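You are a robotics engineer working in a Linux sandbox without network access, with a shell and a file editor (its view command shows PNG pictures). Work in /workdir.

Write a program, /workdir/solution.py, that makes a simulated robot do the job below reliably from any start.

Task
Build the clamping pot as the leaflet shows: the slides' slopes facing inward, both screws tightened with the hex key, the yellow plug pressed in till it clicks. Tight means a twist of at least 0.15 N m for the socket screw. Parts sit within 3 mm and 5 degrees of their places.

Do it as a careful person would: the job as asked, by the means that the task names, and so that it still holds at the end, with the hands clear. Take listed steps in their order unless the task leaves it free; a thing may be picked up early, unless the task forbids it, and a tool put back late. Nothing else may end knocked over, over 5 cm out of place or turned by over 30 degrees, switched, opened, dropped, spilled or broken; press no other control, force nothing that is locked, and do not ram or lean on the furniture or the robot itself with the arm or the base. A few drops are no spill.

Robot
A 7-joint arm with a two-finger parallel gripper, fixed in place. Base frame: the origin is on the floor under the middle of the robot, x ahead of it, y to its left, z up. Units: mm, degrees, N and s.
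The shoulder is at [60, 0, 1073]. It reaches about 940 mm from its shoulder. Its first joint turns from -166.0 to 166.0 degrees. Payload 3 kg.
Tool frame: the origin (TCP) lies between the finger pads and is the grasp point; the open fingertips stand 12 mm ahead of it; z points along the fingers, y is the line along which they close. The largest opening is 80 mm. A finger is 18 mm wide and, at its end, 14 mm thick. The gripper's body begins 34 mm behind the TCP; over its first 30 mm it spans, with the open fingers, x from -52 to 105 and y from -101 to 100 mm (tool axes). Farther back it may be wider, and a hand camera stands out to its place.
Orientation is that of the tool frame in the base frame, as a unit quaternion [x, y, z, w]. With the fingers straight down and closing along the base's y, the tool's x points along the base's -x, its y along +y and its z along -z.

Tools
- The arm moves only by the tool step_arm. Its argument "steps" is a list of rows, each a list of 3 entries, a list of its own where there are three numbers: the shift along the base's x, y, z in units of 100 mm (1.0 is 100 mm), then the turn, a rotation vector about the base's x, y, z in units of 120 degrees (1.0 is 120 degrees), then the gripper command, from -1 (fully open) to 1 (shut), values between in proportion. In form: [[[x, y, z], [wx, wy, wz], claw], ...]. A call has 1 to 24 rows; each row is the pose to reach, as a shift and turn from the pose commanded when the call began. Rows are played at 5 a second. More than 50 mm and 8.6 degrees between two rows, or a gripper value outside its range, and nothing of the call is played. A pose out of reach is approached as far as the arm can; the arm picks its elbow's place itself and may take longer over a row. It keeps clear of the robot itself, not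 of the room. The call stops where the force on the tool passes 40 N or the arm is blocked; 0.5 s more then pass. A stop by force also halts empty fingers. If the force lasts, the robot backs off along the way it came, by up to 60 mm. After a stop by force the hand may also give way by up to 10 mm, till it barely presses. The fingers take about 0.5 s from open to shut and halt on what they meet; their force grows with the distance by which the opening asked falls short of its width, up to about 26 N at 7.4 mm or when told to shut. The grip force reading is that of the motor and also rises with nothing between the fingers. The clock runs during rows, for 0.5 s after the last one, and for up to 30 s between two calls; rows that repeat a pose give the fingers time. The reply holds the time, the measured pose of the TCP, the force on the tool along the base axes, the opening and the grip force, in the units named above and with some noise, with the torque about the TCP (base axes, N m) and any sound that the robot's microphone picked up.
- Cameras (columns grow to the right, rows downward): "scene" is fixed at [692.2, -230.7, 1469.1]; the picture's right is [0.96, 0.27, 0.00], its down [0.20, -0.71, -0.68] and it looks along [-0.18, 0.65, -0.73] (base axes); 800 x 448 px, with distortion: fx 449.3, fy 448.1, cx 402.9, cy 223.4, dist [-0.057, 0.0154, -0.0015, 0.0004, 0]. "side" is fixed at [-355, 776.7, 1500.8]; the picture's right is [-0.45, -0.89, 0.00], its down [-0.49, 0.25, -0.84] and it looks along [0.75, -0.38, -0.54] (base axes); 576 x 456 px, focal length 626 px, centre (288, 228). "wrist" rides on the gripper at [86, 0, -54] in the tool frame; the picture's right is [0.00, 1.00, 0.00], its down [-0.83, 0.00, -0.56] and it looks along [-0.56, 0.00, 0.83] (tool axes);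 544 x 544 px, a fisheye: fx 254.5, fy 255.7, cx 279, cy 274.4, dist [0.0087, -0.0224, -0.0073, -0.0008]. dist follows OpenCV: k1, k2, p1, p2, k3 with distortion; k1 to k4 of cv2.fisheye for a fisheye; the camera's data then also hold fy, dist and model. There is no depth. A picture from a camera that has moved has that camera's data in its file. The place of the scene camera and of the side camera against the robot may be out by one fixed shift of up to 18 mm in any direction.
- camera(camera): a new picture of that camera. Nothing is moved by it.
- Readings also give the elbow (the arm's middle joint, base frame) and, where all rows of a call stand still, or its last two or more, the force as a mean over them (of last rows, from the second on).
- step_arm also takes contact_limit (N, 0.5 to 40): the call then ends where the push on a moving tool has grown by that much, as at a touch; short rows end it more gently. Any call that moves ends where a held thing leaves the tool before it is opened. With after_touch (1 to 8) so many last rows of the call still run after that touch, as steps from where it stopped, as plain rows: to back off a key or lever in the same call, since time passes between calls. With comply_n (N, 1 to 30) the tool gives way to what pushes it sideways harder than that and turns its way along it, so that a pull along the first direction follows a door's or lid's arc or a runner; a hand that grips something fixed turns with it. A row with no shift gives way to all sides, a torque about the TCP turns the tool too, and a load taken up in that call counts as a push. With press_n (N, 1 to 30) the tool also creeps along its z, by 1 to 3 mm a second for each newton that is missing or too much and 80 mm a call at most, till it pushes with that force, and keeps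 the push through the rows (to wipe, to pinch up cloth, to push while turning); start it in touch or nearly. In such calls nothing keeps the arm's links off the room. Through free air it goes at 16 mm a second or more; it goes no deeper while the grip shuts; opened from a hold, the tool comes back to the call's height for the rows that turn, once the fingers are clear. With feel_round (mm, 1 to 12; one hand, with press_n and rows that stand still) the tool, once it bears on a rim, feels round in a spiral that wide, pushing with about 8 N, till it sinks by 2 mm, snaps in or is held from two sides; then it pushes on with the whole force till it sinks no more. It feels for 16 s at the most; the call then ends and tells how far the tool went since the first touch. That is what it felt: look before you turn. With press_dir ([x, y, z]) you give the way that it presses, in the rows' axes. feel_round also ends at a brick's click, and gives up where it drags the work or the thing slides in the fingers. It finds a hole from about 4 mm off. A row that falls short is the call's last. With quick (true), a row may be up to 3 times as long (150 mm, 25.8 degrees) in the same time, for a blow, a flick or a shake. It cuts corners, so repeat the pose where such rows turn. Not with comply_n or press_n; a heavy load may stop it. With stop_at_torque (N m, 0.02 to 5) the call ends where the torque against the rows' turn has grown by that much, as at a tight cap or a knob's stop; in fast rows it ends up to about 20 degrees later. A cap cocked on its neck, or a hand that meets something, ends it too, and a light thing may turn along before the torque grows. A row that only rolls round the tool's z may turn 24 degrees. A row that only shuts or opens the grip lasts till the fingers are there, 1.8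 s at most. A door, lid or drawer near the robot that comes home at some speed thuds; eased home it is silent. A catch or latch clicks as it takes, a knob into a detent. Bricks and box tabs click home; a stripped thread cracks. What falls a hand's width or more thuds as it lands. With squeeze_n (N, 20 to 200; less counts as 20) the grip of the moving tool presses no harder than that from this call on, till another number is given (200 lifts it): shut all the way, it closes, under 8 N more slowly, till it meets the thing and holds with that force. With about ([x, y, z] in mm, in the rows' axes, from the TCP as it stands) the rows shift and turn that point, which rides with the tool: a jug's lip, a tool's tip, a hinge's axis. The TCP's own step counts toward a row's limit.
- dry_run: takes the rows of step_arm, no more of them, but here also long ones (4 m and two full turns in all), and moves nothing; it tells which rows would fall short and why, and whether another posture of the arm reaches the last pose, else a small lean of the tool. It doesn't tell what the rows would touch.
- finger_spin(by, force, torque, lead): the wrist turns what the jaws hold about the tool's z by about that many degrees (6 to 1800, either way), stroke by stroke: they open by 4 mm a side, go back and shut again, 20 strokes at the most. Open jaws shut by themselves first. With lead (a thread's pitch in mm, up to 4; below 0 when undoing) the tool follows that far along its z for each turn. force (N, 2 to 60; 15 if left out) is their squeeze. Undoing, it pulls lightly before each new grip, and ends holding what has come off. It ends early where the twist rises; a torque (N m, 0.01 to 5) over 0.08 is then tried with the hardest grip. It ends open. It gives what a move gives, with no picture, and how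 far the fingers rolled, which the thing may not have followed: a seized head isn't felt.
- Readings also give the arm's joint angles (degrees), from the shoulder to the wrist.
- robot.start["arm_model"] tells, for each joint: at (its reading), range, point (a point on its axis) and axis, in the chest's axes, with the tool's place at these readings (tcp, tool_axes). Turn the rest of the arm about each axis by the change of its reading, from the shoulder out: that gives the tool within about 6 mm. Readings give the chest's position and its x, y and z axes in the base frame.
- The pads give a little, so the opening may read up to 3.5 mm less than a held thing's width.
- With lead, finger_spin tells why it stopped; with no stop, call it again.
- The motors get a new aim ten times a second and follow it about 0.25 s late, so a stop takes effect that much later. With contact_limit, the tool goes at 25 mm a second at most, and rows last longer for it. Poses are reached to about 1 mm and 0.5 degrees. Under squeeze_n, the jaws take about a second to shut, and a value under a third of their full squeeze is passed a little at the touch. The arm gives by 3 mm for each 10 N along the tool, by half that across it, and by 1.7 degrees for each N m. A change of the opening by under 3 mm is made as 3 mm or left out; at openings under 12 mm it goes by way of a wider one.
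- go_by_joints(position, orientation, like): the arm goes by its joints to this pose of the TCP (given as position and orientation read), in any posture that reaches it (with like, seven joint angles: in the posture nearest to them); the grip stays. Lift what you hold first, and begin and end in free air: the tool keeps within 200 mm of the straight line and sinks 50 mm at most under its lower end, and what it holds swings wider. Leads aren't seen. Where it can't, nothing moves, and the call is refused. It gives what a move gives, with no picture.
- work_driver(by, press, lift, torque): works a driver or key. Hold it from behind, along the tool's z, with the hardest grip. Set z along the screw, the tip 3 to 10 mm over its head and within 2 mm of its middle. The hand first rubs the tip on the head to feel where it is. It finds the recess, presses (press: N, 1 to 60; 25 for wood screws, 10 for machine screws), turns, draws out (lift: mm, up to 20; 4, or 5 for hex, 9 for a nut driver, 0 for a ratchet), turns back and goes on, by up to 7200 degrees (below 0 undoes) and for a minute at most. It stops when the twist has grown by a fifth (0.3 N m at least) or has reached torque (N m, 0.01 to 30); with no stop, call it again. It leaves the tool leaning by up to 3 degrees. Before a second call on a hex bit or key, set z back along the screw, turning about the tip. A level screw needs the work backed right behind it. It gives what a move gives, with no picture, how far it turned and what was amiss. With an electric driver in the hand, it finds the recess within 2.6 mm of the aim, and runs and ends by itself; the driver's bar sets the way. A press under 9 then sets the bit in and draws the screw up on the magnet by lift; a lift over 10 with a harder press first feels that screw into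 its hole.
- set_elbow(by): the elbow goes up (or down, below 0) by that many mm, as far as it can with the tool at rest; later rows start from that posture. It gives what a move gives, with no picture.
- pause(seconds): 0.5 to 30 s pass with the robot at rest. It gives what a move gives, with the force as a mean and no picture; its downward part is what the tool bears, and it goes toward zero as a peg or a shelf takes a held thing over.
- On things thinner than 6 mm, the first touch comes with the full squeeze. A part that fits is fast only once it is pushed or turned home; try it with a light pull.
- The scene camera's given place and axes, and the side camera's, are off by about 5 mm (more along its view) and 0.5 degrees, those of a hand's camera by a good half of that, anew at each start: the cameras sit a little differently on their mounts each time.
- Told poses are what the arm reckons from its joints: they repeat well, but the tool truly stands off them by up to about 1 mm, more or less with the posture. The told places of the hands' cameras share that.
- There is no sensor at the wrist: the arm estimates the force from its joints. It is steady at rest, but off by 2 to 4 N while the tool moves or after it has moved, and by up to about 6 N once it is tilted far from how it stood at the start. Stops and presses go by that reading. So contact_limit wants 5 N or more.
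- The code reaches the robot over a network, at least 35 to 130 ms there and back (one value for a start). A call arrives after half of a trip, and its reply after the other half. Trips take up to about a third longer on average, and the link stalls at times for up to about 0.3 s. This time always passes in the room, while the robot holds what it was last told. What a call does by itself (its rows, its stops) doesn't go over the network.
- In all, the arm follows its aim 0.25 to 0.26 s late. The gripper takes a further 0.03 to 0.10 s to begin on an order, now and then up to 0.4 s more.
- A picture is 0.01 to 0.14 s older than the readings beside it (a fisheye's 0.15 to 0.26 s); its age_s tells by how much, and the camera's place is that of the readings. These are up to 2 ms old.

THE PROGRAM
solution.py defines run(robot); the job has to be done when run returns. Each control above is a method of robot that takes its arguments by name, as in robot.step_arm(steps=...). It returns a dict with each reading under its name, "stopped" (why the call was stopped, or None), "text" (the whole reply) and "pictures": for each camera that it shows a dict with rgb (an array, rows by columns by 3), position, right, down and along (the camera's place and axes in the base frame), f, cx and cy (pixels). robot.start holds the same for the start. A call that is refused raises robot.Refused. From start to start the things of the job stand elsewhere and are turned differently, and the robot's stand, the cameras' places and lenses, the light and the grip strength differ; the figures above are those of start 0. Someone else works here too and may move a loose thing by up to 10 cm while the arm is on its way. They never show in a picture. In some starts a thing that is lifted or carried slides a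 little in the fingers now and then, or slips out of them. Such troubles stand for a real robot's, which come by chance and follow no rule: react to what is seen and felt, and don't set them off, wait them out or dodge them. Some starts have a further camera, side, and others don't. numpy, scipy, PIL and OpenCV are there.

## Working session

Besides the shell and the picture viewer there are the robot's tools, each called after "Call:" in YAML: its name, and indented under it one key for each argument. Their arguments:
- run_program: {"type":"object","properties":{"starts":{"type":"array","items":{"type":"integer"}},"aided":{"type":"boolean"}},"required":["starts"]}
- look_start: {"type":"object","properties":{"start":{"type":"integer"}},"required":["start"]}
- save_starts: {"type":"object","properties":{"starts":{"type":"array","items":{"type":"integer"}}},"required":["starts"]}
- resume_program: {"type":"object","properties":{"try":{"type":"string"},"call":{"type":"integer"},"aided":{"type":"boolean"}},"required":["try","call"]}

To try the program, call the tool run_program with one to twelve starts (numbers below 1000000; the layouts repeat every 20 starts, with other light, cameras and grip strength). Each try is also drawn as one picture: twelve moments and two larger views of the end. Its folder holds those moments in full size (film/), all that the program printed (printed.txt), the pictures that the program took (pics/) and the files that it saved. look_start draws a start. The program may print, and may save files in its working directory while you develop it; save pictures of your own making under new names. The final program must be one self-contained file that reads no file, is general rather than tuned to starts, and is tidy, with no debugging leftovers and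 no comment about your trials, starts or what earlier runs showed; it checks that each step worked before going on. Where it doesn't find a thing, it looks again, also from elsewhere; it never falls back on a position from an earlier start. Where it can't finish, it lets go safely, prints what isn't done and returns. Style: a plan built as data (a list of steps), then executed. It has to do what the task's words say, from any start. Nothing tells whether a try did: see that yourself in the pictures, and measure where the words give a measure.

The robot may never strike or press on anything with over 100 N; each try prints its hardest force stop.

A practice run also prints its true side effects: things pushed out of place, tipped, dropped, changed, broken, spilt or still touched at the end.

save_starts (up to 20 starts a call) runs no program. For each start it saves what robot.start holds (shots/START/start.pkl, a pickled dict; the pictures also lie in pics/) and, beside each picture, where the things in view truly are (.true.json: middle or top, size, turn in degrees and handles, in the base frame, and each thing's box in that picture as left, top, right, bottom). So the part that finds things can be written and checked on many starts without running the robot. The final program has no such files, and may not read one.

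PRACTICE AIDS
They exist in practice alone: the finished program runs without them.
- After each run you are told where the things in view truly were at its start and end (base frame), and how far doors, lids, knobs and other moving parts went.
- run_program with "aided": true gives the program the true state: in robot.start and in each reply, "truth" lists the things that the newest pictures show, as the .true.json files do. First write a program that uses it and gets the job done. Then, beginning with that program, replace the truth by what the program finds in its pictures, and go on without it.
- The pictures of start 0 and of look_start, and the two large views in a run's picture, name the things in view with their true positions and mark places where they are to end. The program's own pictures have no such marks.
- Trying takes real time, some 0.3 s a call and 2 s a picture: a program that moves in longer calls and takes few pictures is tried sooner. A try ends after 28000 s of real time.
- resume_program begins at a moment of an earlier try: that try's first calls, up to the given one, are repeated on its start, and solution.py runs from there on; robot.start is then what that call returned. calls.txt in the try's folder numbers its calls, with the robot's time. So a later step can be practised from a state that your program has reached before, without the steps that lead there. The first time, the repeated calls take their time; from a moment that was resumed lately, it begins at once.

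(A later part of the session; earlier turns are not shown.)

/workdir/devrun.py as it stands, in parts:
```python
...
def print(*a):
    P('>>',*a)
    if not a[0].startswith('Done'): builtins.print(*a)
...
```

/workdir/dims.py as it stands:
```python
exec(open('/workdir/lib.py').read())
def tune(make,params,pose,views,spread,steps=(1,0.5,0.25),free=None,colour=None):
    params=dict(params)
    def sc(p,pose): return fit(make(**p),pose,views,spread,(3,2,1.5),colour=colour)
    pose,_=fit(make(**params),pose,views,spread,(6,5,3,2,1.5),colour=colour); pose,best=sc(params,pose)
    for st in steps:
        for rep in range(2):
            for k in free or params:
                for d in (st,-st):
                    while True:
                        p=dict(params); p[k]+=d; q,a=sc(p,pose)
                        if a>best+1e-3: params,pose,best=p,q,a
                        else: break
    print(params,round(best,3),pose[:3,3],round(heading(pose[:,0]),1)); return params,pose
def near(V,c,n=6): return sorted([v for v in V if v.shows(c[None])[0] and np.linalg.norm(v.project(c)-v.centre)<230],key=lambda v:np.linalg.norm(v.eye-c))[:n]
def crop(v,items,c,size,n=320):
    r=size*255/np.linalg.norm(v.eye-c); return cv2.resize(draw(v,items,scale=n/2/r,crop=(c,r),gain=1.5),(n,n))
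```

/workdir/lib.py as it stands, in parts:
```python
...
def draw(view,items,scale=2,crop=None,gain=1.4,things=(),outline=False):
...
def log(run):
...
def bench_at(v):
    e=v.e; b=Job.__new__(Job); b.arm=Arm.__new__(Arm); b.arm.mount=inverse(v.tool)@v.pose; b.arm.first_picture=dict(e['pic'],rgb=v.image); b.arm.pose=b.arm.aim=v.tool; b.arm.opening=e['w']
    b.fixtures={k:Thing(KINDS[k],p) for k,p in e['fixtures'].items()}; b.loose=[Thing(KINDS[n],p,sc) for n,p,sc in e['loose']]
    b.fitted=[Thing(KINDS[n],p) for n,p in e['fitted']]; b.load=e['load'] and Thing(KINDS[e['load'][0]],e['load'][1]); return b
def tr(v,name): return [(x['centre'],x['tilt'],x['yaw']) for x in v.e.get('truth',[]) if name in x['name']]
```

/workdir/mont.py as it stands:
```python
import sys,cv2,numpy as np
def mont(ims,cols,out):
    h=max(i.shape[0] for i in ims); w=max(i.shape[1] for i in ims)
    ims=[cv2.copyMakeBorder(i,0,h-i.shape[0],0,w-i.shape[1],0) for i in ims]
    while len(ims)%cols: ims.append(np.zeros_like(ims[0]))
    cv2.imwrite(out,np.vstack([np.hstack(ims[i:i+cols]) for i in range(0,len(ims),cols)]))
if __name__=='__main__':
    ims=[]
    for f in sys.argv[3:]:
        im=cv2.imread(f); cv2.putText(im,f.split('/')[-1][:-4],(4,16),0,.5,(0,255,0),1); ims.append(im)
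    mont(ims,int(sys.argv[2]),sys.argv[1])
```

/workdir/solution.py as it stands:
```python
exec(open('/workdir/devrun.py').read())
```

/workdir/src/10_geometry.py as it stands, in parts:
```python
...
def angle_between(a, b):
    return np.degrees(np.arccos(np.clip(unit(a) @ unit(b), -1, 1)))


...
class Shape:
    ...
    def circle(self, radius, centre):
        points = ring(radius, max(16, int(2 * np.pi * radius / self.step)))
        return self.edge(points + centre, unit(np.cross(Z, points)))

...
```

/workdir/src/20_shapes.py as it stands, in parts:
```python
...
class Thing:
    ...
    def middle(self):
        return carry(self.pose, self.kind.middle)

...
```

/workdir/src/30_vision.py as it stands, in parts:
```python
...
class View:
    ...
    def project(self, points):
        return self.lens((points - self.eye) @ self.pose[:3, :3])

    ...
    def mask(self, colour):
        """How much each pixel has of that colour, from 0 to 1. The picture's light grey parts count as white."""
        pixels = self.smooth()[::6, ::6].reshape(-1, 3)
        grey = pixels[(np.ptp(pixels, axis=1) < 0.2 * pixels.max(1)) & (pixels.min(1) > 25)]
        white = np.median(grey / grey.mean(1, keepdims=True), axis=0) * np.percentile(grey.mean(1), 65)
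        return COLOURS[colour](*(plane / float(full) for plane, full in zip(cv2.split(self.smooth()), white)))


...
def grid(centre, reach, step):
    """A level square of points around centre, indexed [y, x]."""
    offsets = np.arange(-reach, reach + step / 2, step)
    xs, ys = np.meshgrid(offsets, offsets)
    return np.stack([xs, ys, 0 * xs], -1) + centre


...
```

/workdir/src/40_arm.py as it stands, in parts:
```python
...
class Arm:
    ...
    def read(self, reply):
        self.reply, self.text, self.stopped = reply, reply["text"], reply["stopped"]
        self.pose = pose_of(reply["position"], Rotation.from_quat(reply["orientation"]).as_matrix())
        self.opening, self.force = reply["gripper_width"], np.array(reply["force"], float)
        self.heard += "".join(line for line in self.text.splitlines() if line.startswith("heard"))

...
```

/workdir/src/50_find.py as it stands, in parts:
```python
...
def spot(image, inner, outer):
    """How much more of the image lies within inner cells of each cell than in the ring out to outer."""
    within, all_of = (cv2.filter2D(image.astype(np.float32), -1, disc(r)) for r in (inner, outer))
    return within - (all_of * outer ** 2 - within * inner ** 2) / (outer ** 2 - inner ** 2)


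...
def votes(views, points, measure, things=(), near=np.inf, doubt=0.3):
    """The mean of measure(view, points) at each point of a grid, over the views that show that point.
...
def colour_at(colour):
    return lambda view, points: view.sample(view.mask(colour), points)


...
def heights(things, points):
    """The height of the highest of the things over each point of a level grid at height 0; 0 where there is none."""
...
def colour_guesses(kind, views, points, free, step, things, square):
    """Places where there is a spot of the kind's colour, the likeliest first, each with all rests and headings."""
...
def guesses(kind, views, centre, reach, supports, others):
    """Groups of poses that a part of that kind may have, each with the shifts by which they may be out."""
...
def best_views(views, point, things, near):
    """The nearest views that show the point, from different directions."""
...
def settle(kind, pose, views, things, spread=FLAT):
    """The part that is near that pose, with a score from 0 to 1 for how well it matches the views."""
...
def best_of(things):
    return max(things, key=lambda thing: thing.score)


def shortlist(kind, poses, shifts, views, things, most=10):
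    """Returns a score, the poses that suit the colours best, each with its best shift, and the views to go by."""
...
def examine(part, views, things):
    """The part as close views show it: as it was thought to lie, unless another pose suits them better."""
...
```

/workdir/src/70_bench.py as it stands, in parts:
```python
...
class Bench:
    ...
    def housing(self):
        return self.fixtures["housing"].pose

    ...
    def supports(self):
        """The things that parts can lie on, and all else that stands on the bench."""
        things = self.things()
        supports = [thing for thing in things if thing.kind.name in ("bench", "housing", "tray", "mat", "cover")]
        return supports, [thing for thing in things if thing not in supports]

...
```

```bash
cd /workdir; cat devrun.py; cat evaldrop.py; cat evalplan.py; cat runs/033_start168/dev.txt | tail -60
```

```text
# dev wrapper: logs key numbers to dev.txt and view data to log.pkl; solution.py = exec of this file
exec(open('/workdir/lib.py').read())
import traceback,builtins
LOG=[]; _run=run; T0=time.time(); J=[None]; OUT=open('dev.txt','w'); TR=[]; NC=[0]
def P(*a): builtins.print(f'[{J[0].arm.reply["t"]:.0f} c{NC[0]} #{len(LOG)}]',*a,flush=True,file=OUT)
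def print(*a):
    P('>>',*a)
    if not a[0].startswith('Done'): builtins.print(*a)
def r1(x): return np.round(x,1).tolist()
def tru(t):
    c=[x for x in TR if t.kind.name in x['name']]
    return min(c,key=lambda x:np.linalg.norm(x['centre']-t.middle)) if c else None
def _look(a):
    r=a.robot.camera(camera='wrist'); p=r['pictures']['wrist']; j=J[0]
    fr=sys._getframe(1); names=[]
    while fr and len(names)<6:
        if fr.f_code.co_name!='g': names.append(fr.f_code.co_name)
        fr=fr.f_back
    TR[:]=r.get('truth') or []
    if j.load and TR:
        t=Thing(j.load.kind,a.pose@j.load.pose); x=tru(t)
        if x: P('  held',t.kind.name,'true-believed(tool)',r1((np.array(x['centre'])-t.middle)@a.pose[:3,:3]),'tilt',x['tilt'],'%.0f'%angle_between(t.pose[:3,2],Z),'w',a.opening)
    LOG.append(dict(truth=list(TR),pic={k:v for k,v in p.items() if k!='rgb'},tool=a.pose,w=a.opening,tag='/'.join(names),call=NC[0],load=j.load and (j.load.kind.name,j.load.pose),
        fixtures={k:t.pose for k,t in j.fixtures.items()},loose=[(t.kind.name,t.pose,t.score) for t in j.loose],fitted=[(t.kind.name,t.pose) for t in j.fitted]))
    return View(p,a.pose,a.opening,a.mount)
Arm.look=_look
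def wrap_(cls,name,after):
    f=getattr(cls,name)
    def g(self,*a,**k):
        r=f(self,*a,**k); after(self,r,*a); return r
    setattr(cls,name,g)
    for s in PLAN:
        if s.action is f: s.action=g
_init=Bench.__init__
import os
RES=json.load(open('/workdir/resume.json')) if os.path.exists('/workdir/resume.json') else None
def init(self,robot):
    if RES: robot.start={**robot.start,'pictures':robot.camera(camera='wrist')['pictures']}
    _init(self,robot); J[0]=self
_jinit=Job.__init__
def jinit(j,robot):
    _jinit(j,robot)
    if RES:
        d=pickle.load(open(f'/workdir/runs/{RES["run"]}/log.pkl','rb')); e=d['views'][RES['view']]; j.arm.mount=d['mount']
        j.fixtures={k:Thing(KINDS[k],p) for k,p in e['fixtures'].items()}; j.loose=[Thing(KINDS[n],p,sc) for n,p,sc in e['loose']]
        j.fitted=[Thing(KINDS[n],p) for n,p in e['fitted']]; exec(RES.get('code',''))
Job.__init__=jinit
Bench.__init__=init
def inH(p): return carry(inverse(J[0].housing),p)
def tl(p): return '%.0f/%.0f'%(np.degrees(np.arcsin(p[2,0])),np.degrees(np.arcsin(p[2,1])))
wrap_(Bench,'survey',lambda j,r:P('survey',len(j.fixtures),' '.join(f'{t.kind.name[:3]}{t.rest}:{t.score*100:.0f}' for t in j.loose)))
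wrap_(Bench,'confirm',lambda j,r,p:P('confirm',p.kind.name,r1(p.middle),r.rest,'%.2f'%r.score,r1(r.middle-p.middle),'lean %.0f'%angle_between(r.pose[:3,2],Z),tru(r) and r1(tru(r)['centre']-r.middle)))
wrap_(Job,'choose',lambda j,r,*a:P('move',tl(r[1].tool),'->',tl(r[1].goal@inverse(r[1].held)),'w',r[1].width,r1(r[1].opening),'cost %.1f'%r[1].cost,'stage' if r[1].settled is not None else '', 'ways',len(r[1].way)))
wrap_(Job,'close_on',lambda j,r,p,m:P('took w',j.width,j.arm.opening,r1(j.load.pose[:3,3]-m.held[:3,3])))
_grip=Arm.grip
def grip(a,o):
    _grip(a,o)
    if o==0: P('  closed to',a.opening)
Arm.grip=grip
wrap_(Job,'see_key',lambda j,r,v:P('  key swing',r1(r)))
wrap_(Job,'put_back',lambda j,r:P('put back'))
_settle=settle
def settle(kind,pose,views,things,spread=FLAT):
    r=_settle(kind,pose,views,things,spread); n=sys._getframe(1).f_code.co_name
    if n in('close_on','fit_part'):
        c=change_between(pose,r.pose); c[:3]=r.middle-carry(pose,kind.middle); R=J[0].arm.pose[:3,:3] if n=='close_on' else J[0].housing[:3,:3]
        P('  ',n,kind.name,'%.2f'%r.score,r1(c[:3]@R),np.round(c[3:]@R).tolist(),n!='close_on' and tru(r) and ('true',r1((tru(r)['centre']-carry(pose,kind.middle))@R),tru(r)['tilt']))
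    return r
_examine=examine
def examine(part,views,things):
    r=_examine(part,views,things)
    if r is not part: P('   examine: other pose %.2f>%.2f'%(r.score,part.score),r1(r.middle-part.middle),'lean %.0f'%angle_between(r.pose[:3,2],Z))
    return r
_fit=fit
def fit(shape,pose,views,*a,**k):
    r=_fit(shape,pose,views,*a,**k); n=sys._getframe(1).f_code.co_name
    if n=='see': P('  ',n,'%.2f'%r[1],r1(change_between(pose,r[0])))
    return r
_read=Arm.read
def read(a,reply):
    _read(a,reply)
    if 'turned' in a.text: open('driver.txt','a').write(a.text+'\n----\n')
    if J[0] and sys._getframe(1).f_code.co_name in ('unwind','raise_elbow'): P('  ',sys._getframe(1).f_code.co_name,reply['joint angles'])
    elif J[0] and (a.stopped or re.search('heard|out of reach|turned|first touch',a.text)):
        j=J[0]; P('  STOP',(a.stopped or '')[:60],'|',' '.join(l[:120] for l in a.text.split('\n') if re.search('heard|out of reach|turned|first touch|amiss|recess|slip',l)),'F',r1(a.force),'w',a.opening,'at',r1(inH((a.pose@j.load.pose if j.load else a.pose)[:3,3])) if j.fixtures else '')
Arm.read=read
_let=Job.let_go
def let_go(j):
    p=j.arm.pose@j.load.pose; P('let go at',r1(inH(p[:3,3])),'F',r1(j.arm.force),'w',j.arm.opening); return _let(j)
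Job.let_go=let_go
class Counted:
    def __init__(s,r): s.r=r; s.start=r.start; s.Refused=r.Refused
    def __getattr__(s,n):
        f=getattr(s.r,n)
        def call(**k): NC[0]+=1; return f(**k)
        return call
def run(robot):
    try: _run(Counted(robot))
    except BaseException: P(traceback.format_exc()); raise
    finally:
        P('END cpu %.0f wall %.0f peak MB %d'%(time.process_time(),time.time()-T0,__import__('resource').getrusage(0).ru_maxrss//1024))
        pickle.dump(dict(views=LOG,mount=J[0].arm.mount),open('log.pkl','wb'))
exec(open('evalplan.py').read().split("if __name__")[0])
ORDER=list(SEATS)
def case(i):
    rng=np.random.default_rng(i); s=i%20; F,L=stock(s); H=F['housing'].pose
    n=rng.choice(['slide','slide','slide','spring','spring','pin','pin','screw','screw','bush','plug']); k=KINDS[n]; fitted=[]
    for m in ORDER[:ORDER.index(n)]:
        L=[t for t in L if t.kind.name!=m]; fitted+=[Thing(KINDS[m],H@p) for p in FIT[m].seats]
    own=[t for t in L if t.kind is k]
    if not own: return None
    src=own[rng.integers(len(own))]; L.remove(src)
    if n=='plug': L=[t for t in L if t.kind.name!='key']+[Thing(KINDS['key'],F['tray'].pose@KEY_BACK.seats[0])]
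    allt=[*F.values(),*fitted,*L]; sup=[t for t in allt if t.kind.name in('bench','housing','tray','mat','cover')]; R=Room(allt)
    for _ in range(200):
        p=src.middle+(H[:3,3]-src.middle)*rng.uniform(0,1)+rng.normal(0,25,3); p[2]=0
        hs=heights(sup,grid(p,5,5)); 
        if np.ptp(hs)>1: continue
        p[2]=hs.max(); r=rng.integers(len(k.rests))
        if n in('pin','screw') and rng.random()<.9: r=1 if n=='pin' else 0
        pose=k.resting(k.rests[r][0],p,rng.uniform(0,360))
        if R.clearance(k.shape,shifted(pose,0.6*Z),Z,1)>0.2: break
    else: return None
    return s,n,F,fitted,L,Thing(k,pose)
def one(i):
    c=case(i)
    if not c: return f'{i} skip'
    s,n,F,fitted,L,part=c; H=F['housing'].pose; k=part.kind; t0=time.time(); where=carry(inverse(H),part.middle).round(); r=part.rest
    P=Planner([*F.values(),*fitted,*L]); places=places_of(F,fitted+L)[:2]; txt=''; free=[H@p for p in SEATS[n]]
    m=next(P.choices(part,free,FIT[n].most_lean,places),None)
    txt='FAIL' if not m else ('seat ' if m.settled is None else f'>{Thing(k,m.settled).rest} ')+desc(m)+' c%.0f'%m.cost
    return f'{i} L{s} {n} r{r} {where} {txt} {time.time()-t0:.0f}s'
if __name__=='__main__':
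  with Pool(2) as p:
    for l in p.imap(one,eval(sys.argv[1])): print(l,flush=True)
exec(open('/workdir/dims.py').read())
import os
from multiprocessing import Pool
cv2.setNumThreads(1)
def stock(s):
    f=f'/workdir/cache/stock{s}.pkl'
    if not os.path.exists(f):
        V,F=survey(s); sup=list(F.values()); others=[]
        for n in ['cover','key','plug','bush','slide','spring','screw']:
            found=detect(KINDS[n],V,F['housing'].pose[:3,3],400,sup,others)
            T=true(s,n)
            others+=[t for t in found if not T or n=='key' or min(np.linalg.norm(np.array(u['centre'])-t.middle) for u in T)<8][:KINDS[n].count]
        for t in true(s,'pin'): others.append(Thing(KINDS['pin'],upright(np.array(t['centre'])-15*Z,heading(F['tray'].pose[:,0]))))
        pickle.dump(({k:t.pose for k,t in F.items()},[(t.kind.name,t.pose) for t in others]),open(f,'wb'))
    F,L=pickle.load(open(f,'rb'))
    return {k:Thing(KINDS[k],p) for k,p in F.items()},[Thing(KINDS[n],p) for n,p in L]
FIT={f.kind.name:f for f in (BUSH_IN,SLIDES_IN,SPRINGS_IN,PINS_IN,COVER_ON,SCREWS_IN,PLUG_IN)}
SEATS={n:[shifted(p,f.lead[-1][1]*Z) for p in f.seats] for n,f in FIT.items()}
def places_of(F,L):
    b=Bench.__new__(Bench); b.fixtures=F; b.fitted=[]; b.loose=L; return b.free_places(None)
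def desc(m):
    a,b=m.tool,m.goal@inverse(m.held)
    t=lambda p:np.degrees(np.arcsin(p[2,0]))
    return f"{t(a):.0f}/{t(b):.0f}"+('w%d'%m.width if m.width in(22,33) else '')+('s%.0f'%((m.opening-m.width)%6*4) if (m.opening-m.width)%6>.1 else '')+('n' if m.opening-m.width<8 else '')+('A' if len(m.way)>1 else '')
def one(s):
    F,L=stock(s); H=F['housing'].pose; fitted=[]; out=[]; t0=time.time()
    for n,seats in SEATS.items():
        k=KINDS[n]; free=[H@p for p in seats]; o=[]
        for part in sorted([t for t in L if t.kind is k],key=lambda t:-t.rest if n!='screw' else t.pose[2,2]):
            L.remove(part); P=Planner([*F.values(),*fitted,*L]); txt=''
            places=places_of(F,fitted+L)[:2]
            for hop in range(5):
                m=next(P.choices(part,free,FIT[n].most_lean,places),None)
                if not m: txt+='FAIL'+str(part.rest)+str(carry(inverse(H),part.middle).round()); break
                if m.settled is None:
                    txt+=desc(m); g=min(free,key=lambda g:np.linalg.norm(carry(g,k.middle)-carry(m.goal,k.middle))); free=[x for x in free if x is not g]; fitted.append(Thing(k,g)); break
                new=Thing(k,m.settled); txt+=f'r{part.rest}>{new.rest}:'+desc(m)+' '; part=new
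            else: txt+='LOOP'
            o.append(txt)
        o=[x for x in o if x.replace('-','').replace('1/','0/')!='0/0']
        if any(x!='0/0' and x!='-0/0' and x!='0/-0' and x!='-0/-0' for x in o): out.append(n[:3]+' '+', '.join(o))
    return f'{s} {time.time()-t0:.0f}s '+' | '.join(out).replace('-0','0')
if __name__=='__main__':
  os.makedirs('/workdir/cache',exist_ok=True)
  S=[int(x) for x in sys.argv[1].split(',')] if sys.argv[1]!='all' else range(20)
  with Pool(2) as p:
    for l in p.imap(one,S): print(l,flush=True)
[104 c70 #25] survey 6 cov0:67 key0:70 plu0:92 bus0:61 sli0:76 sli3:74 sli0:73 sli0:73 spr0:60 spr0:59 spr0:57 spr0:56 scr2:77 scr0:58 pin0:69 pin0:67
[104 c70 #25] >> Done: find the parts.
[137 c80 #28] confirm bush [632.1, 390.3, 779.6] 0 0.57 [0.0, 0.6, 0.8] lean 1 [-0.1, 0.1, -1.4]
[137 c81 #28] move -1/-0 -> 0/-0 w 30 42.0 cost 0.6  ways 1
[143 c85 #29]    close_on bush 0.37 [-0.1, -0.4, -0.0] [-0.0, 0.0, 0.0] False
[149 c87 #29]   closed to 29.6
[149 c87 #29] took w 29.6 29.6 [0.3, 0.0, 0.1]
[153 c90 #29]   STOP stopped in row 9: the held thing left the tool; the commande |  F [-2.9, 0.4, 0.7] w 0.0 at [49.4, 57.1, 63.2]
[153 c90 #29] >> Mishap: stopped in row 9: the held thing left the tool; the commanded pose is now the measured one.
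[154 c91 #29] >> Done: free the hand.
[220 c146 #47] survey 6 cov0:70 key0:58 plu0:78 sli3:75 sli0:71 sli0:65 sli0:64 spr0:72 spr0:71 spr0:62 spr0:61 scr2:74 scr0:73 pin0:71 pin0:71
[220 c146 #47] >> Done: find the parts.
[220 c146 #47] >> Mishap: no bush could be taken.
[233 c147 #47] >> Done: free the hand.
[334 c221 #71] confirm bush [635.2, 469.0, 755.1] 1 0.45 [-1.0, 0.4, -0.3] lean 91 [0.8, 0.6, 0.2]
[334 c221 #71] survey 6 cov0:80 key0:72 plu0:81 sli3:80 sli0:78 sli0:70 sli0:64 spr0:80 spr0:73 spr0:68 spr0:65 scr2:72 scr0:58 pin0:70 pin0:56 bus1:45
[334 c221 #71] >> Done: find the parts.
[344 c230 #74] confirm bush [634.2, 469.4, 754.8] 1 0.44 [0.2, 0.0, -0.0] lean 91 [0.6, 0.5, 0.2]
[344 c231 #74] move -9/0 -> -10/-0 w 30 54.6 cost 12.0 stage ways 1
[360 c236 #75]    close_on bush 0.23 [-0.9, -1.0, 0.1] [-0.0, -0.0, -0.0] False
[366 c238 #75]   closed to 0.0
[369 c240 #75] >> Mishap: the fingers did not close on the bush.
[370 c241 #75] >> Done: free the hand.
[484 c322 #101]    raise_elbow [79.4, 32.4, -3.1, 112.6, -22.4, 26.6, 68.9]
[498 c332 #104] confirm bush [629.8, 454.5, 754.7] 1 0.27 [-5.9, -5.2, 1.2] lean 89 [-0.9, 0.7, -0.9]
[498 c332 #104] survey 6 cov0:71 key0:68 plu0:87 sli3:79 sli0:72 sli0:67 sli0:65 spr0:70 spr0:70 spr0:69 spr0:61 scr2:74 scr0:73 pin0:68 pin0:64 bus1:27
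[498 c332 #104] >> Done: find the parts.
[510 c341 #107] confirm bush [623.9, 449.3, 755.9] 1 0.29 [0.1, -0.1, 0.2] lean 89 [-1.0, 0.8, -1.1]
[510 c341 #107] >> Mishap: no bush could be taken.
[531 c342 #107] >> Done: free the hand.
[657 c433 #137] confirm bush [600.8, 580.9, 767.2] 1 0.17 [-56.6, 18.0, -0.2] lean 90 [78.9, -149.0, -12.1]
[657 c433 #137] survey 6 cov0:72 key0:69 plu0:86 sli3:80 sli0:79 sli0:78 sli0:76 spr0:74 spr0:69 spr0:68 spr0:62 scr2:76 scr0:65 pin0:69 pin0:61
[657 c433 #137] >> Done: find the parts.
[657 c433 #137] >> Mishap: no bush could be taken.
[660 c434 #137] >> Done: free the hand.
[791 c534 #170] confirm bush [623.9, 449.5, 755.5] 1 0.36 [-0.9, -0.2, -0.4] lean 90 [-0.1, 0.7, -0.0]
[791 c534 #170] survey 6 cov0:79 key0:60 plu0:82 sli0:78 sli0:77 sli0:76 sli3:76 spr0:73 spr0:70 spr0:63 spr0:62 scr2:69 scr0:68 pin0:64 pin0:63 bus1:36
[791 c534 #170] >> Done: find the parts.
[801 c543 #173] confirm bush [623.1, 449.3, 755.0] 1 0.38 [0.0, 0.1, -0.1] lean 91 [-0.1, 0.7, 0.1]
[801 c543 #173] >> Mishap: no bush could be taken.
[822 c544 #173] >> Done: free the hand.
[970 c652 #208] confirm bush [628.1, 453.6, 754.9] 1 0.31 [-3.9, -4.4, 0.8] lean 89 [-1.2, 0.8, -0.7]
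[970 c652 #208] survey 6 cov0:73 key0:69 plu0:89 sli0:75 sli0:74 sli3:71 sli0:71 spr0:72 spr0:67 spr0:65 spr0:53 scr2:76 scr0:67 pin0:77 pin0:71 bus1:31
[970 c652 #208] >> Done: find the parts.
[980 c661 #211] confirm bush [624.2, 449.2, 755.7] 1 0.37 [-1.3, 0.6, -0.7] lean 90 [0.1, 0.2, -0.0]
[980 c661 #211] >> Mishap: no bush could be taken.
[1002 c662 #211] >> Done: free the hand.
[1002 c662 #211] >> Stopped: something is missing or out of reach. Not done: find the parts; put the bush into the bore; put the slides into the channels, slopes inward; put the springs behind the slides; put the pins into the green holes; put the cover on the pins; put the screws into their holes; tighten both screws with the hex key; put the plug into the cover; press the plug in till it clicks; leave the key as it stood.
[1004 c664 #211] END cpu 252 wall 1864 peak MB 272
```

```bash
cd /workdir; cat runs/033_start161/dev.txt | cut -c1-220 | tail -70; cat src/30_vision.py
```

```text
[84 c57 #21] survey 6 cov0:77 key0:72 plu0:89 bus0:58 sli2:81 sli0:74 sli3:71 sli0:68 spr0:82 spr0:78 spr0:78 spr0:75 scr0:78 scr0:67 pin0:70 pin0:69
[84 c57 #21] >> Done: find the parts.
[114 c67 #24] confirm bush [631.7, 248.7, 779.2] 0 0.56 [-0.1, 0.8, 0.4] lean 1 [-0.6, -0.5, -0.6]
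[114 c68 #24] move 0/-1 -> 0/-0 w 30 42.0 cost 0.6  ways 1
[123 c72 #25]    close_on bush 0.54 [-0.4, 0.3, -0.0] [0.0, 0.0, 0.0] False
[129 c74 #25]   closed to 29.0
[129 c74 #25] took w 29.0 29.0 [-0.2, 0.0, -0.1]
[132 c77 #25]   STOP stopped in row 7: the held thing left the tool; the commande |  F [1.5, -1.4, -0.1] w 0.0 at [40.4, -16.8, 63.2]
[132 c77 #25] >> Mishap: stopped in row 7: the held thing left the tool; the commanded pose is now the measured one.
[133 c78 #25] >> Done: free the hand.
[194 c130 #42] survey 6 cov0:80 key0:70 plu0:86 sli3:85 sli2:78 sli0:71 sli0:65 spr0:77 spr0:74 spr0:72 spr0:71 scr0:68 scr0:65 pin0:79 pin0:69
[194 c130 #42] >> Done: find the parts.
[194 c130 #42] >> Mishap: no bush could be taken.
[207 c131 #42] >> Done: free the hand.
[282 c194 #63] survey 6 cov0:69 key0:74 plu0:85 sli3:86 sli2:74 sli0:74 sli0:58 spr0:76 spr0:74 spr0:74 spr0:68 scr0:75 scr0:60 pin0:74 pin0:51
[282 c194 #63] >> Done: find the parts.
[282 c194 #63] >> Mishap: no bush could be taken.
[300 c195 #63] >> Done: free the hand.
[429 c285 #92]    examine: other pose 0.22>0.05 [5.7, 11.1, 12.9] lean 126
[429 c285 #92] confirm bush [601.6, 277.2, 754.2] 1 0.22 [5.7, 13.1, 12.9] lean 126 [-4.3, -0.3, 2.9]
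[429 c285 #92] survey 6 cov0:74 key0:70 plu0:88 sli2:82 sli0:79 sli3:76 sli0:76 spr0:72 spr0:71 spr0:68 spr0:65 scr0:74 scr0:59 pin0:71 pin0:64
[429 c285 #92] >> Done: find the parts.
[429 c285 #92] >> Mishap: no bush could be taken.
[431 c286 #92] >> Done: free the hand.
[544 c373 #120] survey 6 cov0:80 key0:75 plu0:83 sli2:85 sli3:79 sli0:77 sli0:76 spr0:70 spr0:69 spr0:63 spr0:61 scr0:81 scr0:55 pin0:74 pin0:54
[544 c373 #120] >> Done: find the parts.
[544 c373 #120] >> Mishap: no bush could be taken.
[564 c374 #120] >> Done: free the hand.
[675 c468 #151] survey 6 cov0:74 key0:77 plu0:80 sli2:81 sli0:77 sli3:77 sli0:73 spr0:74 spr0:73 spr0:70 spr0:66 scr0:75 scr0:58 pin0:71 pin0:69
[675 c468 #151] >> Done: find the parts.
[675 c468 #151] >> Mishap: no bush could be taken.
[691 c469 #151] >> Done: free the hand.
[709 c480 #154]    raise_elbow [46.3, 27.7, -26.8, 111.5, 17.4, 44.8, 37.3]
[814 c575 #185] survey 6 cov0:76 key0:77 plu0:87 sli3:83 sli2:80 sli0:80 sli0:78 spr0:80 spr0:77 spr0:72 spr0:71 scr0:69 scr0:47 pin0:67 pin0:62
[814 c575 #185] >> Done: find the parts.
[814 c575 #185] >> Mishap: no bush could be taken.
[835 c576 #185] >> Done: free the hand.
[835 c576 #185] >> Stopped: something is missing or out of reach. Not done: find the parts; put the bush into the bore; put the slides into the channels, slopes inward; put the springs behind the slides; put the pins int
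[838 c578 #185] END cpu 178 wall 1566 peak MB 265


# ---------------------------------------------------------------- pictures

class View:
    """One picture with its camera. For the wrist camera, mount is the camera's pose in the tool's axes."""

    def __init__(self, picture, tool=None, opening=80.0, mount=None):
        self.image = picture["rgb"]
        self.focal = np.array([picture["f"], picture.get("fy", picture["f"])])
        self.centre = np.array([picture["cx"], picture["cy"]])
        self.fisheye = picture.get("model") == "fisheye"
        self.dist = np.array(picture.get("dist", np.zeros(5)), float)
        axes = np.array([picture["right"], picture["down"], picture["along"]], float).T
        self.told = pose_of(picture["position"], Rotation.from_matrix(axes).as_matrix())
        self.tool, self.opening = tool, opening
        self.pose = self.told if mount is None else tool @ mount

    @property
    def eye(self):
        return self.pose[:3, 3]

    def lens(self, points):
        """Pixels of points given in the camera's axes."""
        k = self.dist
        if self.fisheye:
            radius = np.hypot(points[..., 0], points[..., 1]) + 1e-9
            angle = np.minimum(np.arctan2(radius, points[..., 2]), 1.3)
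            square = angle * angle
            bent = angle * (1 + square * (k[0] + square * (k[1] + square * (k[2] + square * k[3]))))
            return points[..., :2] * (bent / radius)[..., None] * self.focal + self.centre
        x, y = np.moveaxis(points[..., :2] / np.maximum(points[..., 2:], 1e-3), -1, 0)
        r2 = x * x + y * y
        gain = 1 + np.polyval([k[4], k[1], k[0], 0], np.minimum(r2, 2))
        return np.stack([x * gain + 2 * k[2] * x * y + k[3] * (r2 + 2 * x * x),
                         y * gain + k[2] * (r2 + 2 * y * y) + 2 * k[3] * x * y], -1) * self.focal + self.centre

    def project(self, points):
        return self.lens((points - self.eye) @ self.pose[:3, :3])

    def within(self, pixels, border=8):
        size = np.array(self.image.shape[1::-1])
        inside = ((pixels > border) & (pixels < size - 1 - border)).all(-1)
        if self.fisheye:
            inside &= np.linalg.norm(pixels - self.centre, axis=-1) < size[0] / 2 - border
        return inside

    def shows(self, points, things=(), margin=1.0):
        """Whether each point is in the picture and not behind the hand or one of the things."""
        shown = self.within(self.project(points))
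        if self.tool is not None:
            back = inverse(self.tool)
            local, eye = carry(back, points), carry(back, self.eye)
            for solid in hand(self.opening).solids:
                shown &= ~solid.hides(local, eye, min(margin, 1.0))
        for thing in things:
            shown &= ~thing.shape.hides(thing.pose, points, self.eye, margin)
        return shown

    def sample(self, image, points):
        return sample(image, self.project(points))

    @functools.lru_cache(maxsize=4)
    def smooth(self):
        return cv2.GaussianBlur(self.image.astype(np.float32), (0, 0), 0.7)

    def mask(self, colour):
        """How much each pixel has of that colour, from 0 to 1. The picture's light grey parts count as white."""
        pixels = self.smooth()[::6, ::6].reshape(-1, 3)
        grey = pixels[(np.ptp(pixels, axis=1) < 0.2 * pixels.max(1)) & (pixels.min(1) > 25)]
        white = np.median(grey / grey.mean(1, keepdims=True), axis=0) * np.percentile(grey.mean(1), 65)
        return COLOURS[colour](*(plane / float(full) for plane, full in zip(cv2.split(self.smooth()), white)))


def ramp(value, low, high):
    return np.clip((value - low) / (high - low), 0, 1)


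def against_ground(light):
    """The brightness as a share of what it would be without small dark things."""
    return (light + 0.03) / (cv2.morphologyEx(light, cv2.MORPH_CLOSE, np.ones((71, 71))) + 0.03)


def above_ground(light):
    """By what share small bright things are brighter than what is around them."""
    light = cv2.GaussianBlur(light, (0, 0), 1.0)
    ground = cv2.morphologyEx(light, cv2.MORPH_OPEN, cv2.getStructuringElement(cv2.MORPH_ELLIPSE, (19, 19)))
    return (light - ground) / (light + 0.3)


COLOURS = {
    "yellow": lambda r, g, b: ramp((np.minimum(r, g) - b) / (g + 0.12), 0.24, 0.44) * ramp(g / (r + 0.01), 0.5, 0.6),
    "red": lambda r, g, b: ramp((r - np.maximum(g, b)) / (r + 0.12), 0.25, 0.45) * ramp((g - b) / (r + 0.12), 0.2, 0.1),
    "orange": lambda r, g, b: ramp((r - g) / (r + 0.12), 0.3, 0.45) * ramp((g - b) / (r + 0.12), 0.06, 0.14),
    "blue": lambda r, g, b: ramp((b - r) / (b + 0.12), 0.2, 0.45) * ramp((b - g) / (b + 0.12), 0.05, 0.2),
    "green": lambda r, g, b: ramp((g - (r + b) / 2) / (g + 0.12), 0.05, 0.25) * ramp((g - r) / (g + 0.12), 0.02, 0.12),
    "cream": lambda r, g, b: ramp((r - b) / (r + 0.12), 0.05, 0.11) * ramp((r - b) / (r + 0.12), 0.45, 0.35),
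    "dark": lambda r, g, b: ramp(np.maximum(np.maximum(r, g), b), 0.75, 0.55),
    "black": lambda r, g, b: ramp(against_ground(np.maximum(np.maximum(r, g), b)), 0.72, 0.18),
    "shiny": lambda r, g, b: ramp(above_ground(b), 0.04, 0.2) * ramp(np.minimum(r, g) / (b + 0.01), 0.6, 0.8),
}


def hand(opening):
    return hand_shape(round(2 * opening) / 2)


def sample(image, pixels):
    """The image's values at any array of pixels."""
    flat = np.clip(pixels, -9, 9999).reshape(-1, 2).astype(np.float32, copy=False)
    rows = np.pad(flat, ((0, 1024 - len(flat) % 1024), (0, 0))).reshape(-1, 1024, 2)
    values = cv2.remap(image, rows, None, cv2.INTER_LINEAR).reshape(-1, *image.shape[2:])
    return values[:len(flat)].reshape(*pixels.shape[:-1], *image.shape[2:])


def grid(centre, reach, step):
    """A level square of points around centre, indexed [y, x]."""
    offsets = np.arange(-reach, reach + step / 2, step)
    xs, ys = np.meshgrid(offsets, offsets)
    return np.stack([xs, ys, 0 * xs], -1) + centre


def peaks(score, least, spacing):
    """Indices of the local maxima above least, the highest first."""
    found = []
    tops = np.argwhere((score == ndimage.maximum_filter(score, 3)) & (score > least))
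    for index in sorted(tops, key=lambda i: -score[tuple(i)]):
        if all(np.hypot(*(index - other)) > spacing for other in found):
            found.append(index)
    return [tuple(index) for index in found]


# ---------------------------------------------------------------- fitting shapes to edges

@dataclass
class Edges:
    """Points of a shape's edges, and the lines in one picture on which they were found."""
    points: np.ndarray
    pixels: np.ndarray
    normals: np.ndarray
    weights: np.ndarray

    def misses(self, view, in_camera):
        """In pixels, for each of several poses in the camera's axes."""
        points = self.points @ in_camera[:, :3, :3].transpose(0, 2, 1) + in_camera[:, None, :3, 3]
        return ((view.lens(points) - self.pixels) * self.normals).sum(-1)

    def slopes(self, view, in_camera, changed):
        """The misses, and how they grow toward each of the slightly changed poses."""
        misses = self.misses(view, np.array([in_camera, *changed]))
        return misses[0], (misses[1:] - misses[0]).T

    def trust(self, misses, window):
        return self.weights / (1 + (misses / max(0.5, window / 4)) ** 2) ** 2


def outline(view, shape, pose, things, outline_only):
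    """The shape's edges that show in the view: their points, their pixels, and the ways along and across them."""
    points, tangents = shape.edges_from(carry(inverse(pose), view.eye), outline_only)
    shown = view.shows(carry(pose, points), things)
    points, tangents = points[shown], tangents[shown]
    pixels = view.project(carry(pose, points))
    forward = unit(view.project(carry(pose, points + 0.1 * tangents)) - pixels)
    return points, pixels, forward, forward[:, ::-1] * (-1, 1)


def find_edges(view, shape, pose, window, things=(), colour=None):
    """Looks up to window pixels to both sides of each edge of the shape for a step in the picture.

    With a colour, it looks along the outline for the place where that colour ends.
    """
    points, pixels, forward, normals = outline(view, shape, pose, things, colour is not None)
    offsets = np.arange(-window - 1.5, window + 1.6, 0.5)
    lines = pixels[:, None] + offsets[:, None] * normals[:, None]
    image = view.smooth() if colour is None else view.mask(colour)
    profile = sample(image, np.array([lines + side * forward[:, None] for side in (-1, 0, 1)])).mean(0)
    rise = profile[:, 2:] - profile[:, :-2]
    if colour is None:
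        grey = rise.mean(2, keepdims=True)
        steep = np.sqrt(grey[..., 0] ** 2 + 2 * ((rise - grey) ** 2).sum(2))
    else:
        steep = np.maximum(-25 * rise, 0)
    crest = (steep[:, 1:-1] >= steep[:, :-2]) & (steep[:, 1:-1] > steep[:, 2:])
    offsets = offsets[2:-2]
    best = np.argmax(crest * np.sqrt(steep[:, 1:-1]) * np.exp(-0.7 * (offsets / window) ** 2), axis=1)
    rows = np.arange(len(points))
    before, top, after = (steep[rows, best + i] for i in range(3))
    found = offsets[best] + 0.25 * (before - after) / np.minimum(before - 2 * top + after, -1e-6)
    weights = crest[rows, best] * ramp(top, 1.2, 5)
    return Edges(points, pixels + normals * np.clip(found, -99, 99)[:, None], normals, weights)


EDGE_NOISE = 0.7     # pixels
PROBES = 0.01 * np.eye(6)


def fit(shape, pose, views, spread, windows=(5, 3, 2, 1.5), things=(), colour=None):
    """Moves the shape onto the edges in the views. Returns its pose and the share of edges that agree.

    spread tells how far the pose may be out, along and about the base's axes.
    """
    stiffness = np.diag(1 / np.square(spread))
    guess, agree = pose, []
    corners = carry(pose, np.vstack([shape.corners, shape.points, *(spots[::3] for _, spots, _, _ in shape.outlines)]))
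    hiders = [[thing for thing in things if thing.shape.hides(thing.pose, corners, view.eye, 4).any()]
              for view in views]
    for window in windows:
        found = [(view, find_edges(view, shape, pose, window, near, colour)) for view, near in zip(views, hiders)]
        for _ in range(3):
            matrix, pull, agree = stiffness.copy(), stiffness @ change_between(pose, guess), []
            changed = [nudged(pose, probe) for probe in PROBES]
            for view, edges in found:
                back = inverse(view.pose)
                misses, slopes = edges.slopes(view, back @ pose, [back @ other for other in changed])
                weighted = slopes.T * edges.trust(misses, window) / (0.01 * EDGE_NOISE ** 2)
                matrix += weighted @ slopes / 0.01
                pull -= weighted @ misses
                agree.append(edges.weights * np.exp(-0.5 * (misses / 0.8) ** 2))
            pose = nudged(pose, np.linalg.solve(matrix, pull))
    return pose, sum(map(np.sum, agree)) / max(sum(map(len, agree)), 12)


def calibrate(views, sightings, mount):
    """Finds the wrist camera's true mount together with the housing's pose, from views all round it.

    sightings holds the housing's pose as each view alone gives it. Every view may also be a little
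    out by itself, as the arm's reckoning is.
    """
    housing = upright(sightings[0][:3, 3], heading(sightings[0][:, 0]))
    spread = np.r_[5, 5, 5, 0.5, 0.5, 0.5, 20, 20, 20, 0.02, 0.02, 20, np.tile([0.3] * 3 + [0.06] * 3, len(views))]
    state = np.zeros(len(spread))

    def in_camera(view, own):
        return inverse(nudged(view.tool @ nudged(mount, own[:6]), own[12:])) @ nudged(housing, own[6:12])

    found = [find_edges(view, HOUSING, sighting, 1.5) for view, sighting in zip(views, sightings)]
    for window in (200, 100, 20, 8, 4, 2, 2, 2):
        matrix, pull = np.diag(1 / spread ** 2), -state / spread ** 2
        for i, (view, edges) in enumerate(zip(views, found)):
            slot = np.r_[:12, 12 + 6 * i:18 + 6 * i]
            changed = [in_camera(view, state[slot] + probe) for probe in 0.01 * np.eye(18)]
            misses, slopes = edges.slopes(view, in_camera(view, state[slot]), changed)
            weighted = slopes.T * edges.trust(misses, window) / (0.01 * EDGE_NOISE ** 2)
            matrix[np.ix_(slot, slot)] += weighted @ slopes / 0.01
            pull[slot] -= weighted @ misses
        state += np.linalg.solve(matrix, pull)
    return nudged(mount, state[:6]), nudged(housing, state[6:12])
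```

```bash
cd /workdir; cat > /tmp/a.py <<'E'
exec(open('/workdir/lib.py').read())
V=log('033_start161')
for i in (30,45,60,90,91): print(i,V.raw[i]['tag'],tr(V[i],'bush'))
c=np.array([603,290,770.])
views=V[26:42]
b=bench_at(V[43])
near=sorted(views,key=lambda v:np.linalg.norm(v.eye-c))[:8]
ims=[]
for v in near:
    im=cv2.resize(draw(v,[],scale=3,crop=(c,50),gain=1.6),(240,240))
    m=v.mask('black'); p=v.project(c).astype(int)
    mm=cv2.copyMakeBorder((m*255).astype(np.uint8),50,50,50,50,0)[p[1]:p[1]+100,p[0]:p[0]+100]
    mm=cv2.cvtColor(cv2.resize(mm,(240,240)),cv2.COLOR_GRAY2BGR) if mm.size else im*0
    ims.append(np.vstack([im,mm]))
    print(np.linalg.norm(v.eye-c).round())
cv2.imwrite('/tmp/b.png',np.vstack([np.hstack(ims[:4]),np.hstack(ims[4:])]))
E
python3 /tmp/a.py
```

```text
30 look_from/look_at/scan/survey/run/run [([603.0, 290.0, 770.0], 57, -43.0)]
45 look_from/look_at/scan/survey/run/run [([603.0, 290.0, 770.0], 57, -43.0)]
60 look_from/look_at/scan/survey/run/run [([603.0, 290.0, 770.0], 57, -43.0)]
90 look_from/look_at/look_closely/confirm/take_stock/survey [([603.0, 290.0, 770.0], 57, -43.0)]
91 look_from/look_at/look_closely/confirm/take_stock/survey [([603.0, 290.0, 770.0], 57, -43.0)]
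183.0
203.0
207.0
215.0
242.0
245.0
253.0
263.0
```

View /tmp/b.png

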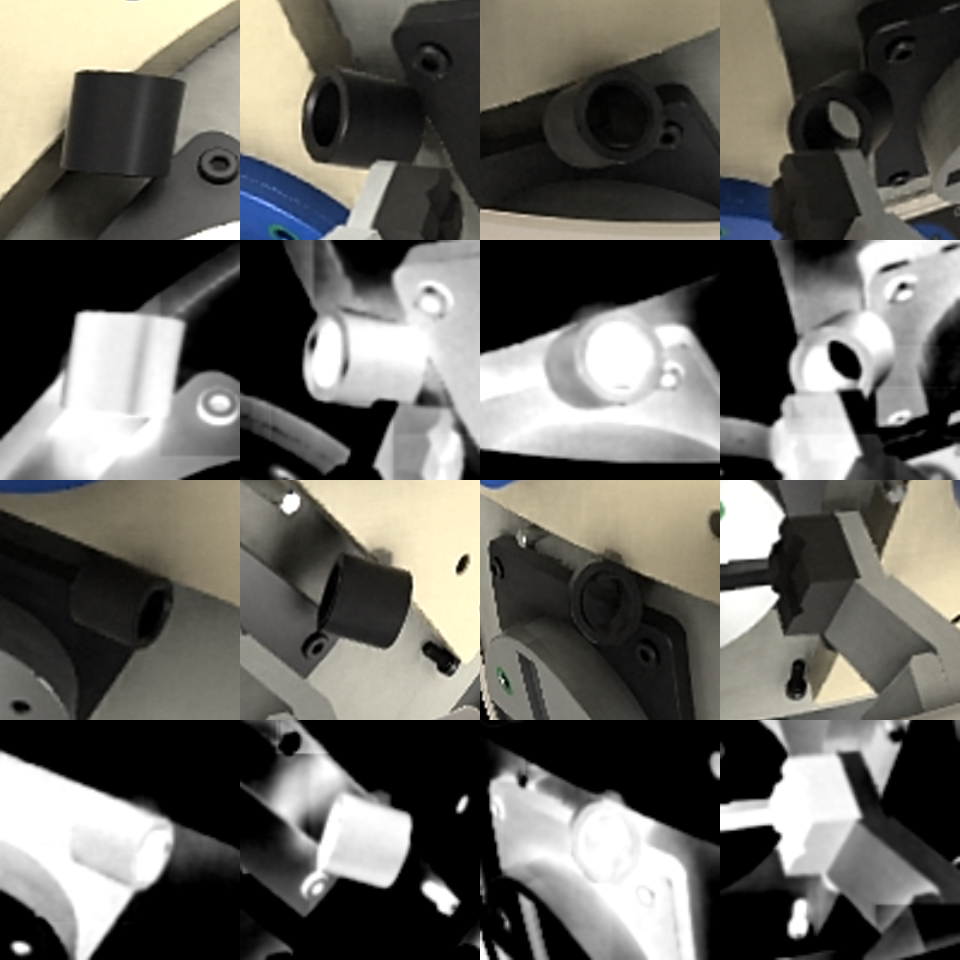

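```bash
cd /workdir; cat > /tmp/a.py <<'E'
exec(open('/workdir/lib.py').read())
V=log('033_start161')
k=KINDS['bush']
c=np.array([603,290,770.])
for lo,hi in ((25,42),(42,63),(63,89),(92,120)):
    views=V[lo:hi]
    b=bench_at(V[hi]); b.loose=[t for t in b.loose if t.kind is not k]
    sup,oth=b.supports(); things=sup+oth
    pts=grid(np.r_[b.housing[:2,3],0],420,2); crowd,pts[...,2]=heights(oth,pts),heights(sup,pts)
    rank=next(colour_guesses(k,views,pts,crowd<=pts[...,2],2,things,0))
    print([(p.round().tolist(),int(np.linalg.norm((p-c)[:2]))) for p,_ in rank[:8]])
    for poses,shifts in guesses(k,views,b.housing[:3,3],420,sup,oth):
        pr,ps,vs=shortlist(k,poses,shifts,views,things)
        part=best_of(settle(k,p,vs,things) for p in ps) if len(vs)>1 else None
        if part:
            t0=time.time(); e=examine(part,vs,things)
            print('  ',poses[0][:3,3].round(),'%.2f'%pr,part.middle.round(),'%.2f'%part.score,'->',e.middle.round(),'%.2f'%e.score,'lean %.0f'%angle_between(e.pose[:3,2],Z),'%.1fs'%(time.time()-t0))
E
python3 /tmp/a.py
```

```text
[([341.0, 171.0, 739.0], 287), ([251.0, 365.0, 739.0], 359), ([299.0, 13.0, 739.0], 410), ([327.0, 241.0, 739.0], 280), ([411.0, 83.0, 739.0], 281), ([369.0, 67.0, 739.0], 322), ([305.0, 265.0, 739.0], 298), ([343.0, 259.0, 739.0], 261)]
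   [341. 171. 739.] 0.11 [324. 179. 754.] 0.06 -> [324. 179. 754.] 0.06 lean 90 0.5s
   [327. 241. 739.] 0.10 [336. 253. 754.] 0.05 -> [349. 267. 769.] 0.14 lean 129 0.7s
[([149.0, 335.0, 739.0], 456), ([299.0, 13.0, 739.0], 410), ([269.0, 187.0, 739.0], 349), ([161.0, 295.0, 739.0], 441), ([313.0, 107.0, 739.0], 342), ([151.0, 251.0, 739.0], 453), ([333.0, 161.0, 739.0], 298), ([281.0, 151.0, 739.0], 350)]
   [269. 187. 739.] 0.15 [254. 190. 754.] 0.04 -> [271. 204. 764.] 0.12 lean 85 0.5s
[([149.0, 331.0, 739.0], 455), ([161.0, 295.0, 739.0], 441), ([795.0, 229.0, 739.0], 201), ([603.0, 285.0, 739.0], 4), ([285.0, 177.0, 739.0], 337), ([573.0, 475.0, 751.0], 187), ([651.0, 395.0, 751.0], 115), ([275.0, 219.0, 739.0], 335)]
   [795. 229. 739.] 0.29 [798. 228. 754.] 0.03 -> [798. 228. 754.] 0.03 lean 90 0.8s
   [795. 229. 764.] 0.10 [797. 221. 778.] 0.02 -> [797. 221. 778.] 0.02 lean 90 1.1s
   [795. 229. 764.] 0.10 [798. 221. 779.] 0.02 -> [798. 221. 779.] 0.02 lean 90 1.0s
   [603. 285. 739.] 0.29 [602. 277. 754.] 0.15 -> [603. 290. 771.] 0.45 lean 124 1.0s
   [285. 177. 739.] 0.23 [281. 177. 754.] 0.07 -> [281. 177. 754.] 0.07 lean 0 0.4s
   [573. 475. 751.] 0.27 [567. 482. 766.] 0.07 -> [561. 482. 758.] 0.24 lean 143 0.9s
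[([243.0, 13.0, 739.0], 453), ([149.0, 311.0, 739.0], 454), ([803.0, 225.0, 739.0], 210), ([603.0, 283.0, 739.0], 6), ([191.0, 133.0, 739.0], 440), ([191.0, 199.0, 739.0], 421), ([275.0, 219.0, 739.0], 335), ([643.0, 415.0, 751.0], 131)]
   [803. 225. 739.] 0.30 [803. 233. 754.] 0.04 -> [803. 233. 754.] 0.04 lean 90 0.9s
   [603. 283. 739.] 0.29 [604. 282. 754.] 0.12 -> [603. 290. 770.] 0.38 lean 55 1.0s
   [603. 283. 764.] 0.27 [606. 289. 778.] 0.10 -> [603. 290. 770.] 0.38 lean 55 1.0s
   [191. 199. 739.] 0.14 [203. 193. 754.] 0.02 -> [203. 193. 754.] 0.02 lean 90 0.5s
```

```bash
cd /workdir; cat > /tmp/a.py <<'E'
exec(open('/workdir/lib.py').read())
k=KINDS['bush']; ims=[]
for run,c,spans in (('033_start161',np.array([603,290,770.]),((25,42),(42,63),(63,89))),('033_start168',np.array([635,470,755.]),((29,47),(47,68)))):
  V=log(run)
  for lo,hi in spans:
    views=V[lo:hi]
    b=bench_at(V[hi]); b.loose=[t for t in b.loose if t.kind is not k]
    sup,oth=b.supports(); things=sup+oth
    pts=grid(np.r_[b.housing[:2,3],0],420,2); crowd,pts[...,2]=heights(oth,pts),heights(sup,pts)
    rank=next(colour_guesses(k,views,pts,crowd<=pts[...,2],2,things,0))
    print(len(rank),[(i,int(np.linalg.norm((p-c)[:2]))) for i,(p,_) in enumerate(rank) if np.linalg.norm((p-c)[:2])<25],[ (len(best_views(views,p+20*Z,things,370)),int(np.linalg.norm((p-b.housing[:3,3])[:2]))) for p,_ in rank[:16]])
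    seen=votes(views,pts+15*Z,colour_at('black'),things,340); sc=spot(seen,7.4,(1.3*14.7+6)/2)
    im=np.hstack([cv2.cvtColor((np.clip(x,0,1)*255).astype(np.uint8),cv2.COLOR_GRAY2BGR) for x in (seen,sc*2)])
    p=((c-pts[0,0])[:2]/2).astype(int)
    for o in (0,421): cv2.circle(im,(int(p[0]+o),int(p[1])),16,(0,0,255),1)
    ims.append(im)
cv2.imwrite('/tmp/b.png',np.vstack([np.hstack(ims[:2]),np.hstack(ims[3:5])]))
E
python3 /tmp/a.py
```

```text
47 [(18, 6)] [(2, 319), (1, 319), (1, 467), (3, 286), (1, 349), (1, 384), (2, 294), (3, 263), (4, 76), (4, 289), (4, 80), (4, 211), (1, 370), (1, 422), (0, 375), (1, 496)]
57 [(11, 4)] [(1, 424), (1, 467), (2, 365), (1, 420), (1, 385), (1, 442), (1, 332), (1, 377), (4, 75), (4, 211), (4, 289), (4, 115), (3, 317), (4, 75), (4, 76), (1, 384)]
42 [(3, 4)] [(1, 424), (1, 420), (4, 280), (4, 115), (2, 358), (4, 80), (4, 82), (3, 342), (2, 498), (4, 147), (1, 422), (4, 211), (4, 76), (1, 442), (4, 167), (4, 82)]
48 [(13, 9)] [(1, 306), (1, 316), (1, 501), (1, 393), (4, 223), (2, 263), (0, 411), (4, 226), (1, 336), (4, 74), (2, 368), (2, 326), (2, 434), (4, 109), (4, 254), (4, 75)]
55 [(3, 6)] [(1, 396), (0, 376), (1, 446), (4, 108), (4, 79), (4, 240), (4, 78), (1, 413), (4, 74), (4, 76), (4, 274), (2, 434), (3, 435), (4, 254), (4, 78), (4, 199)]
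```

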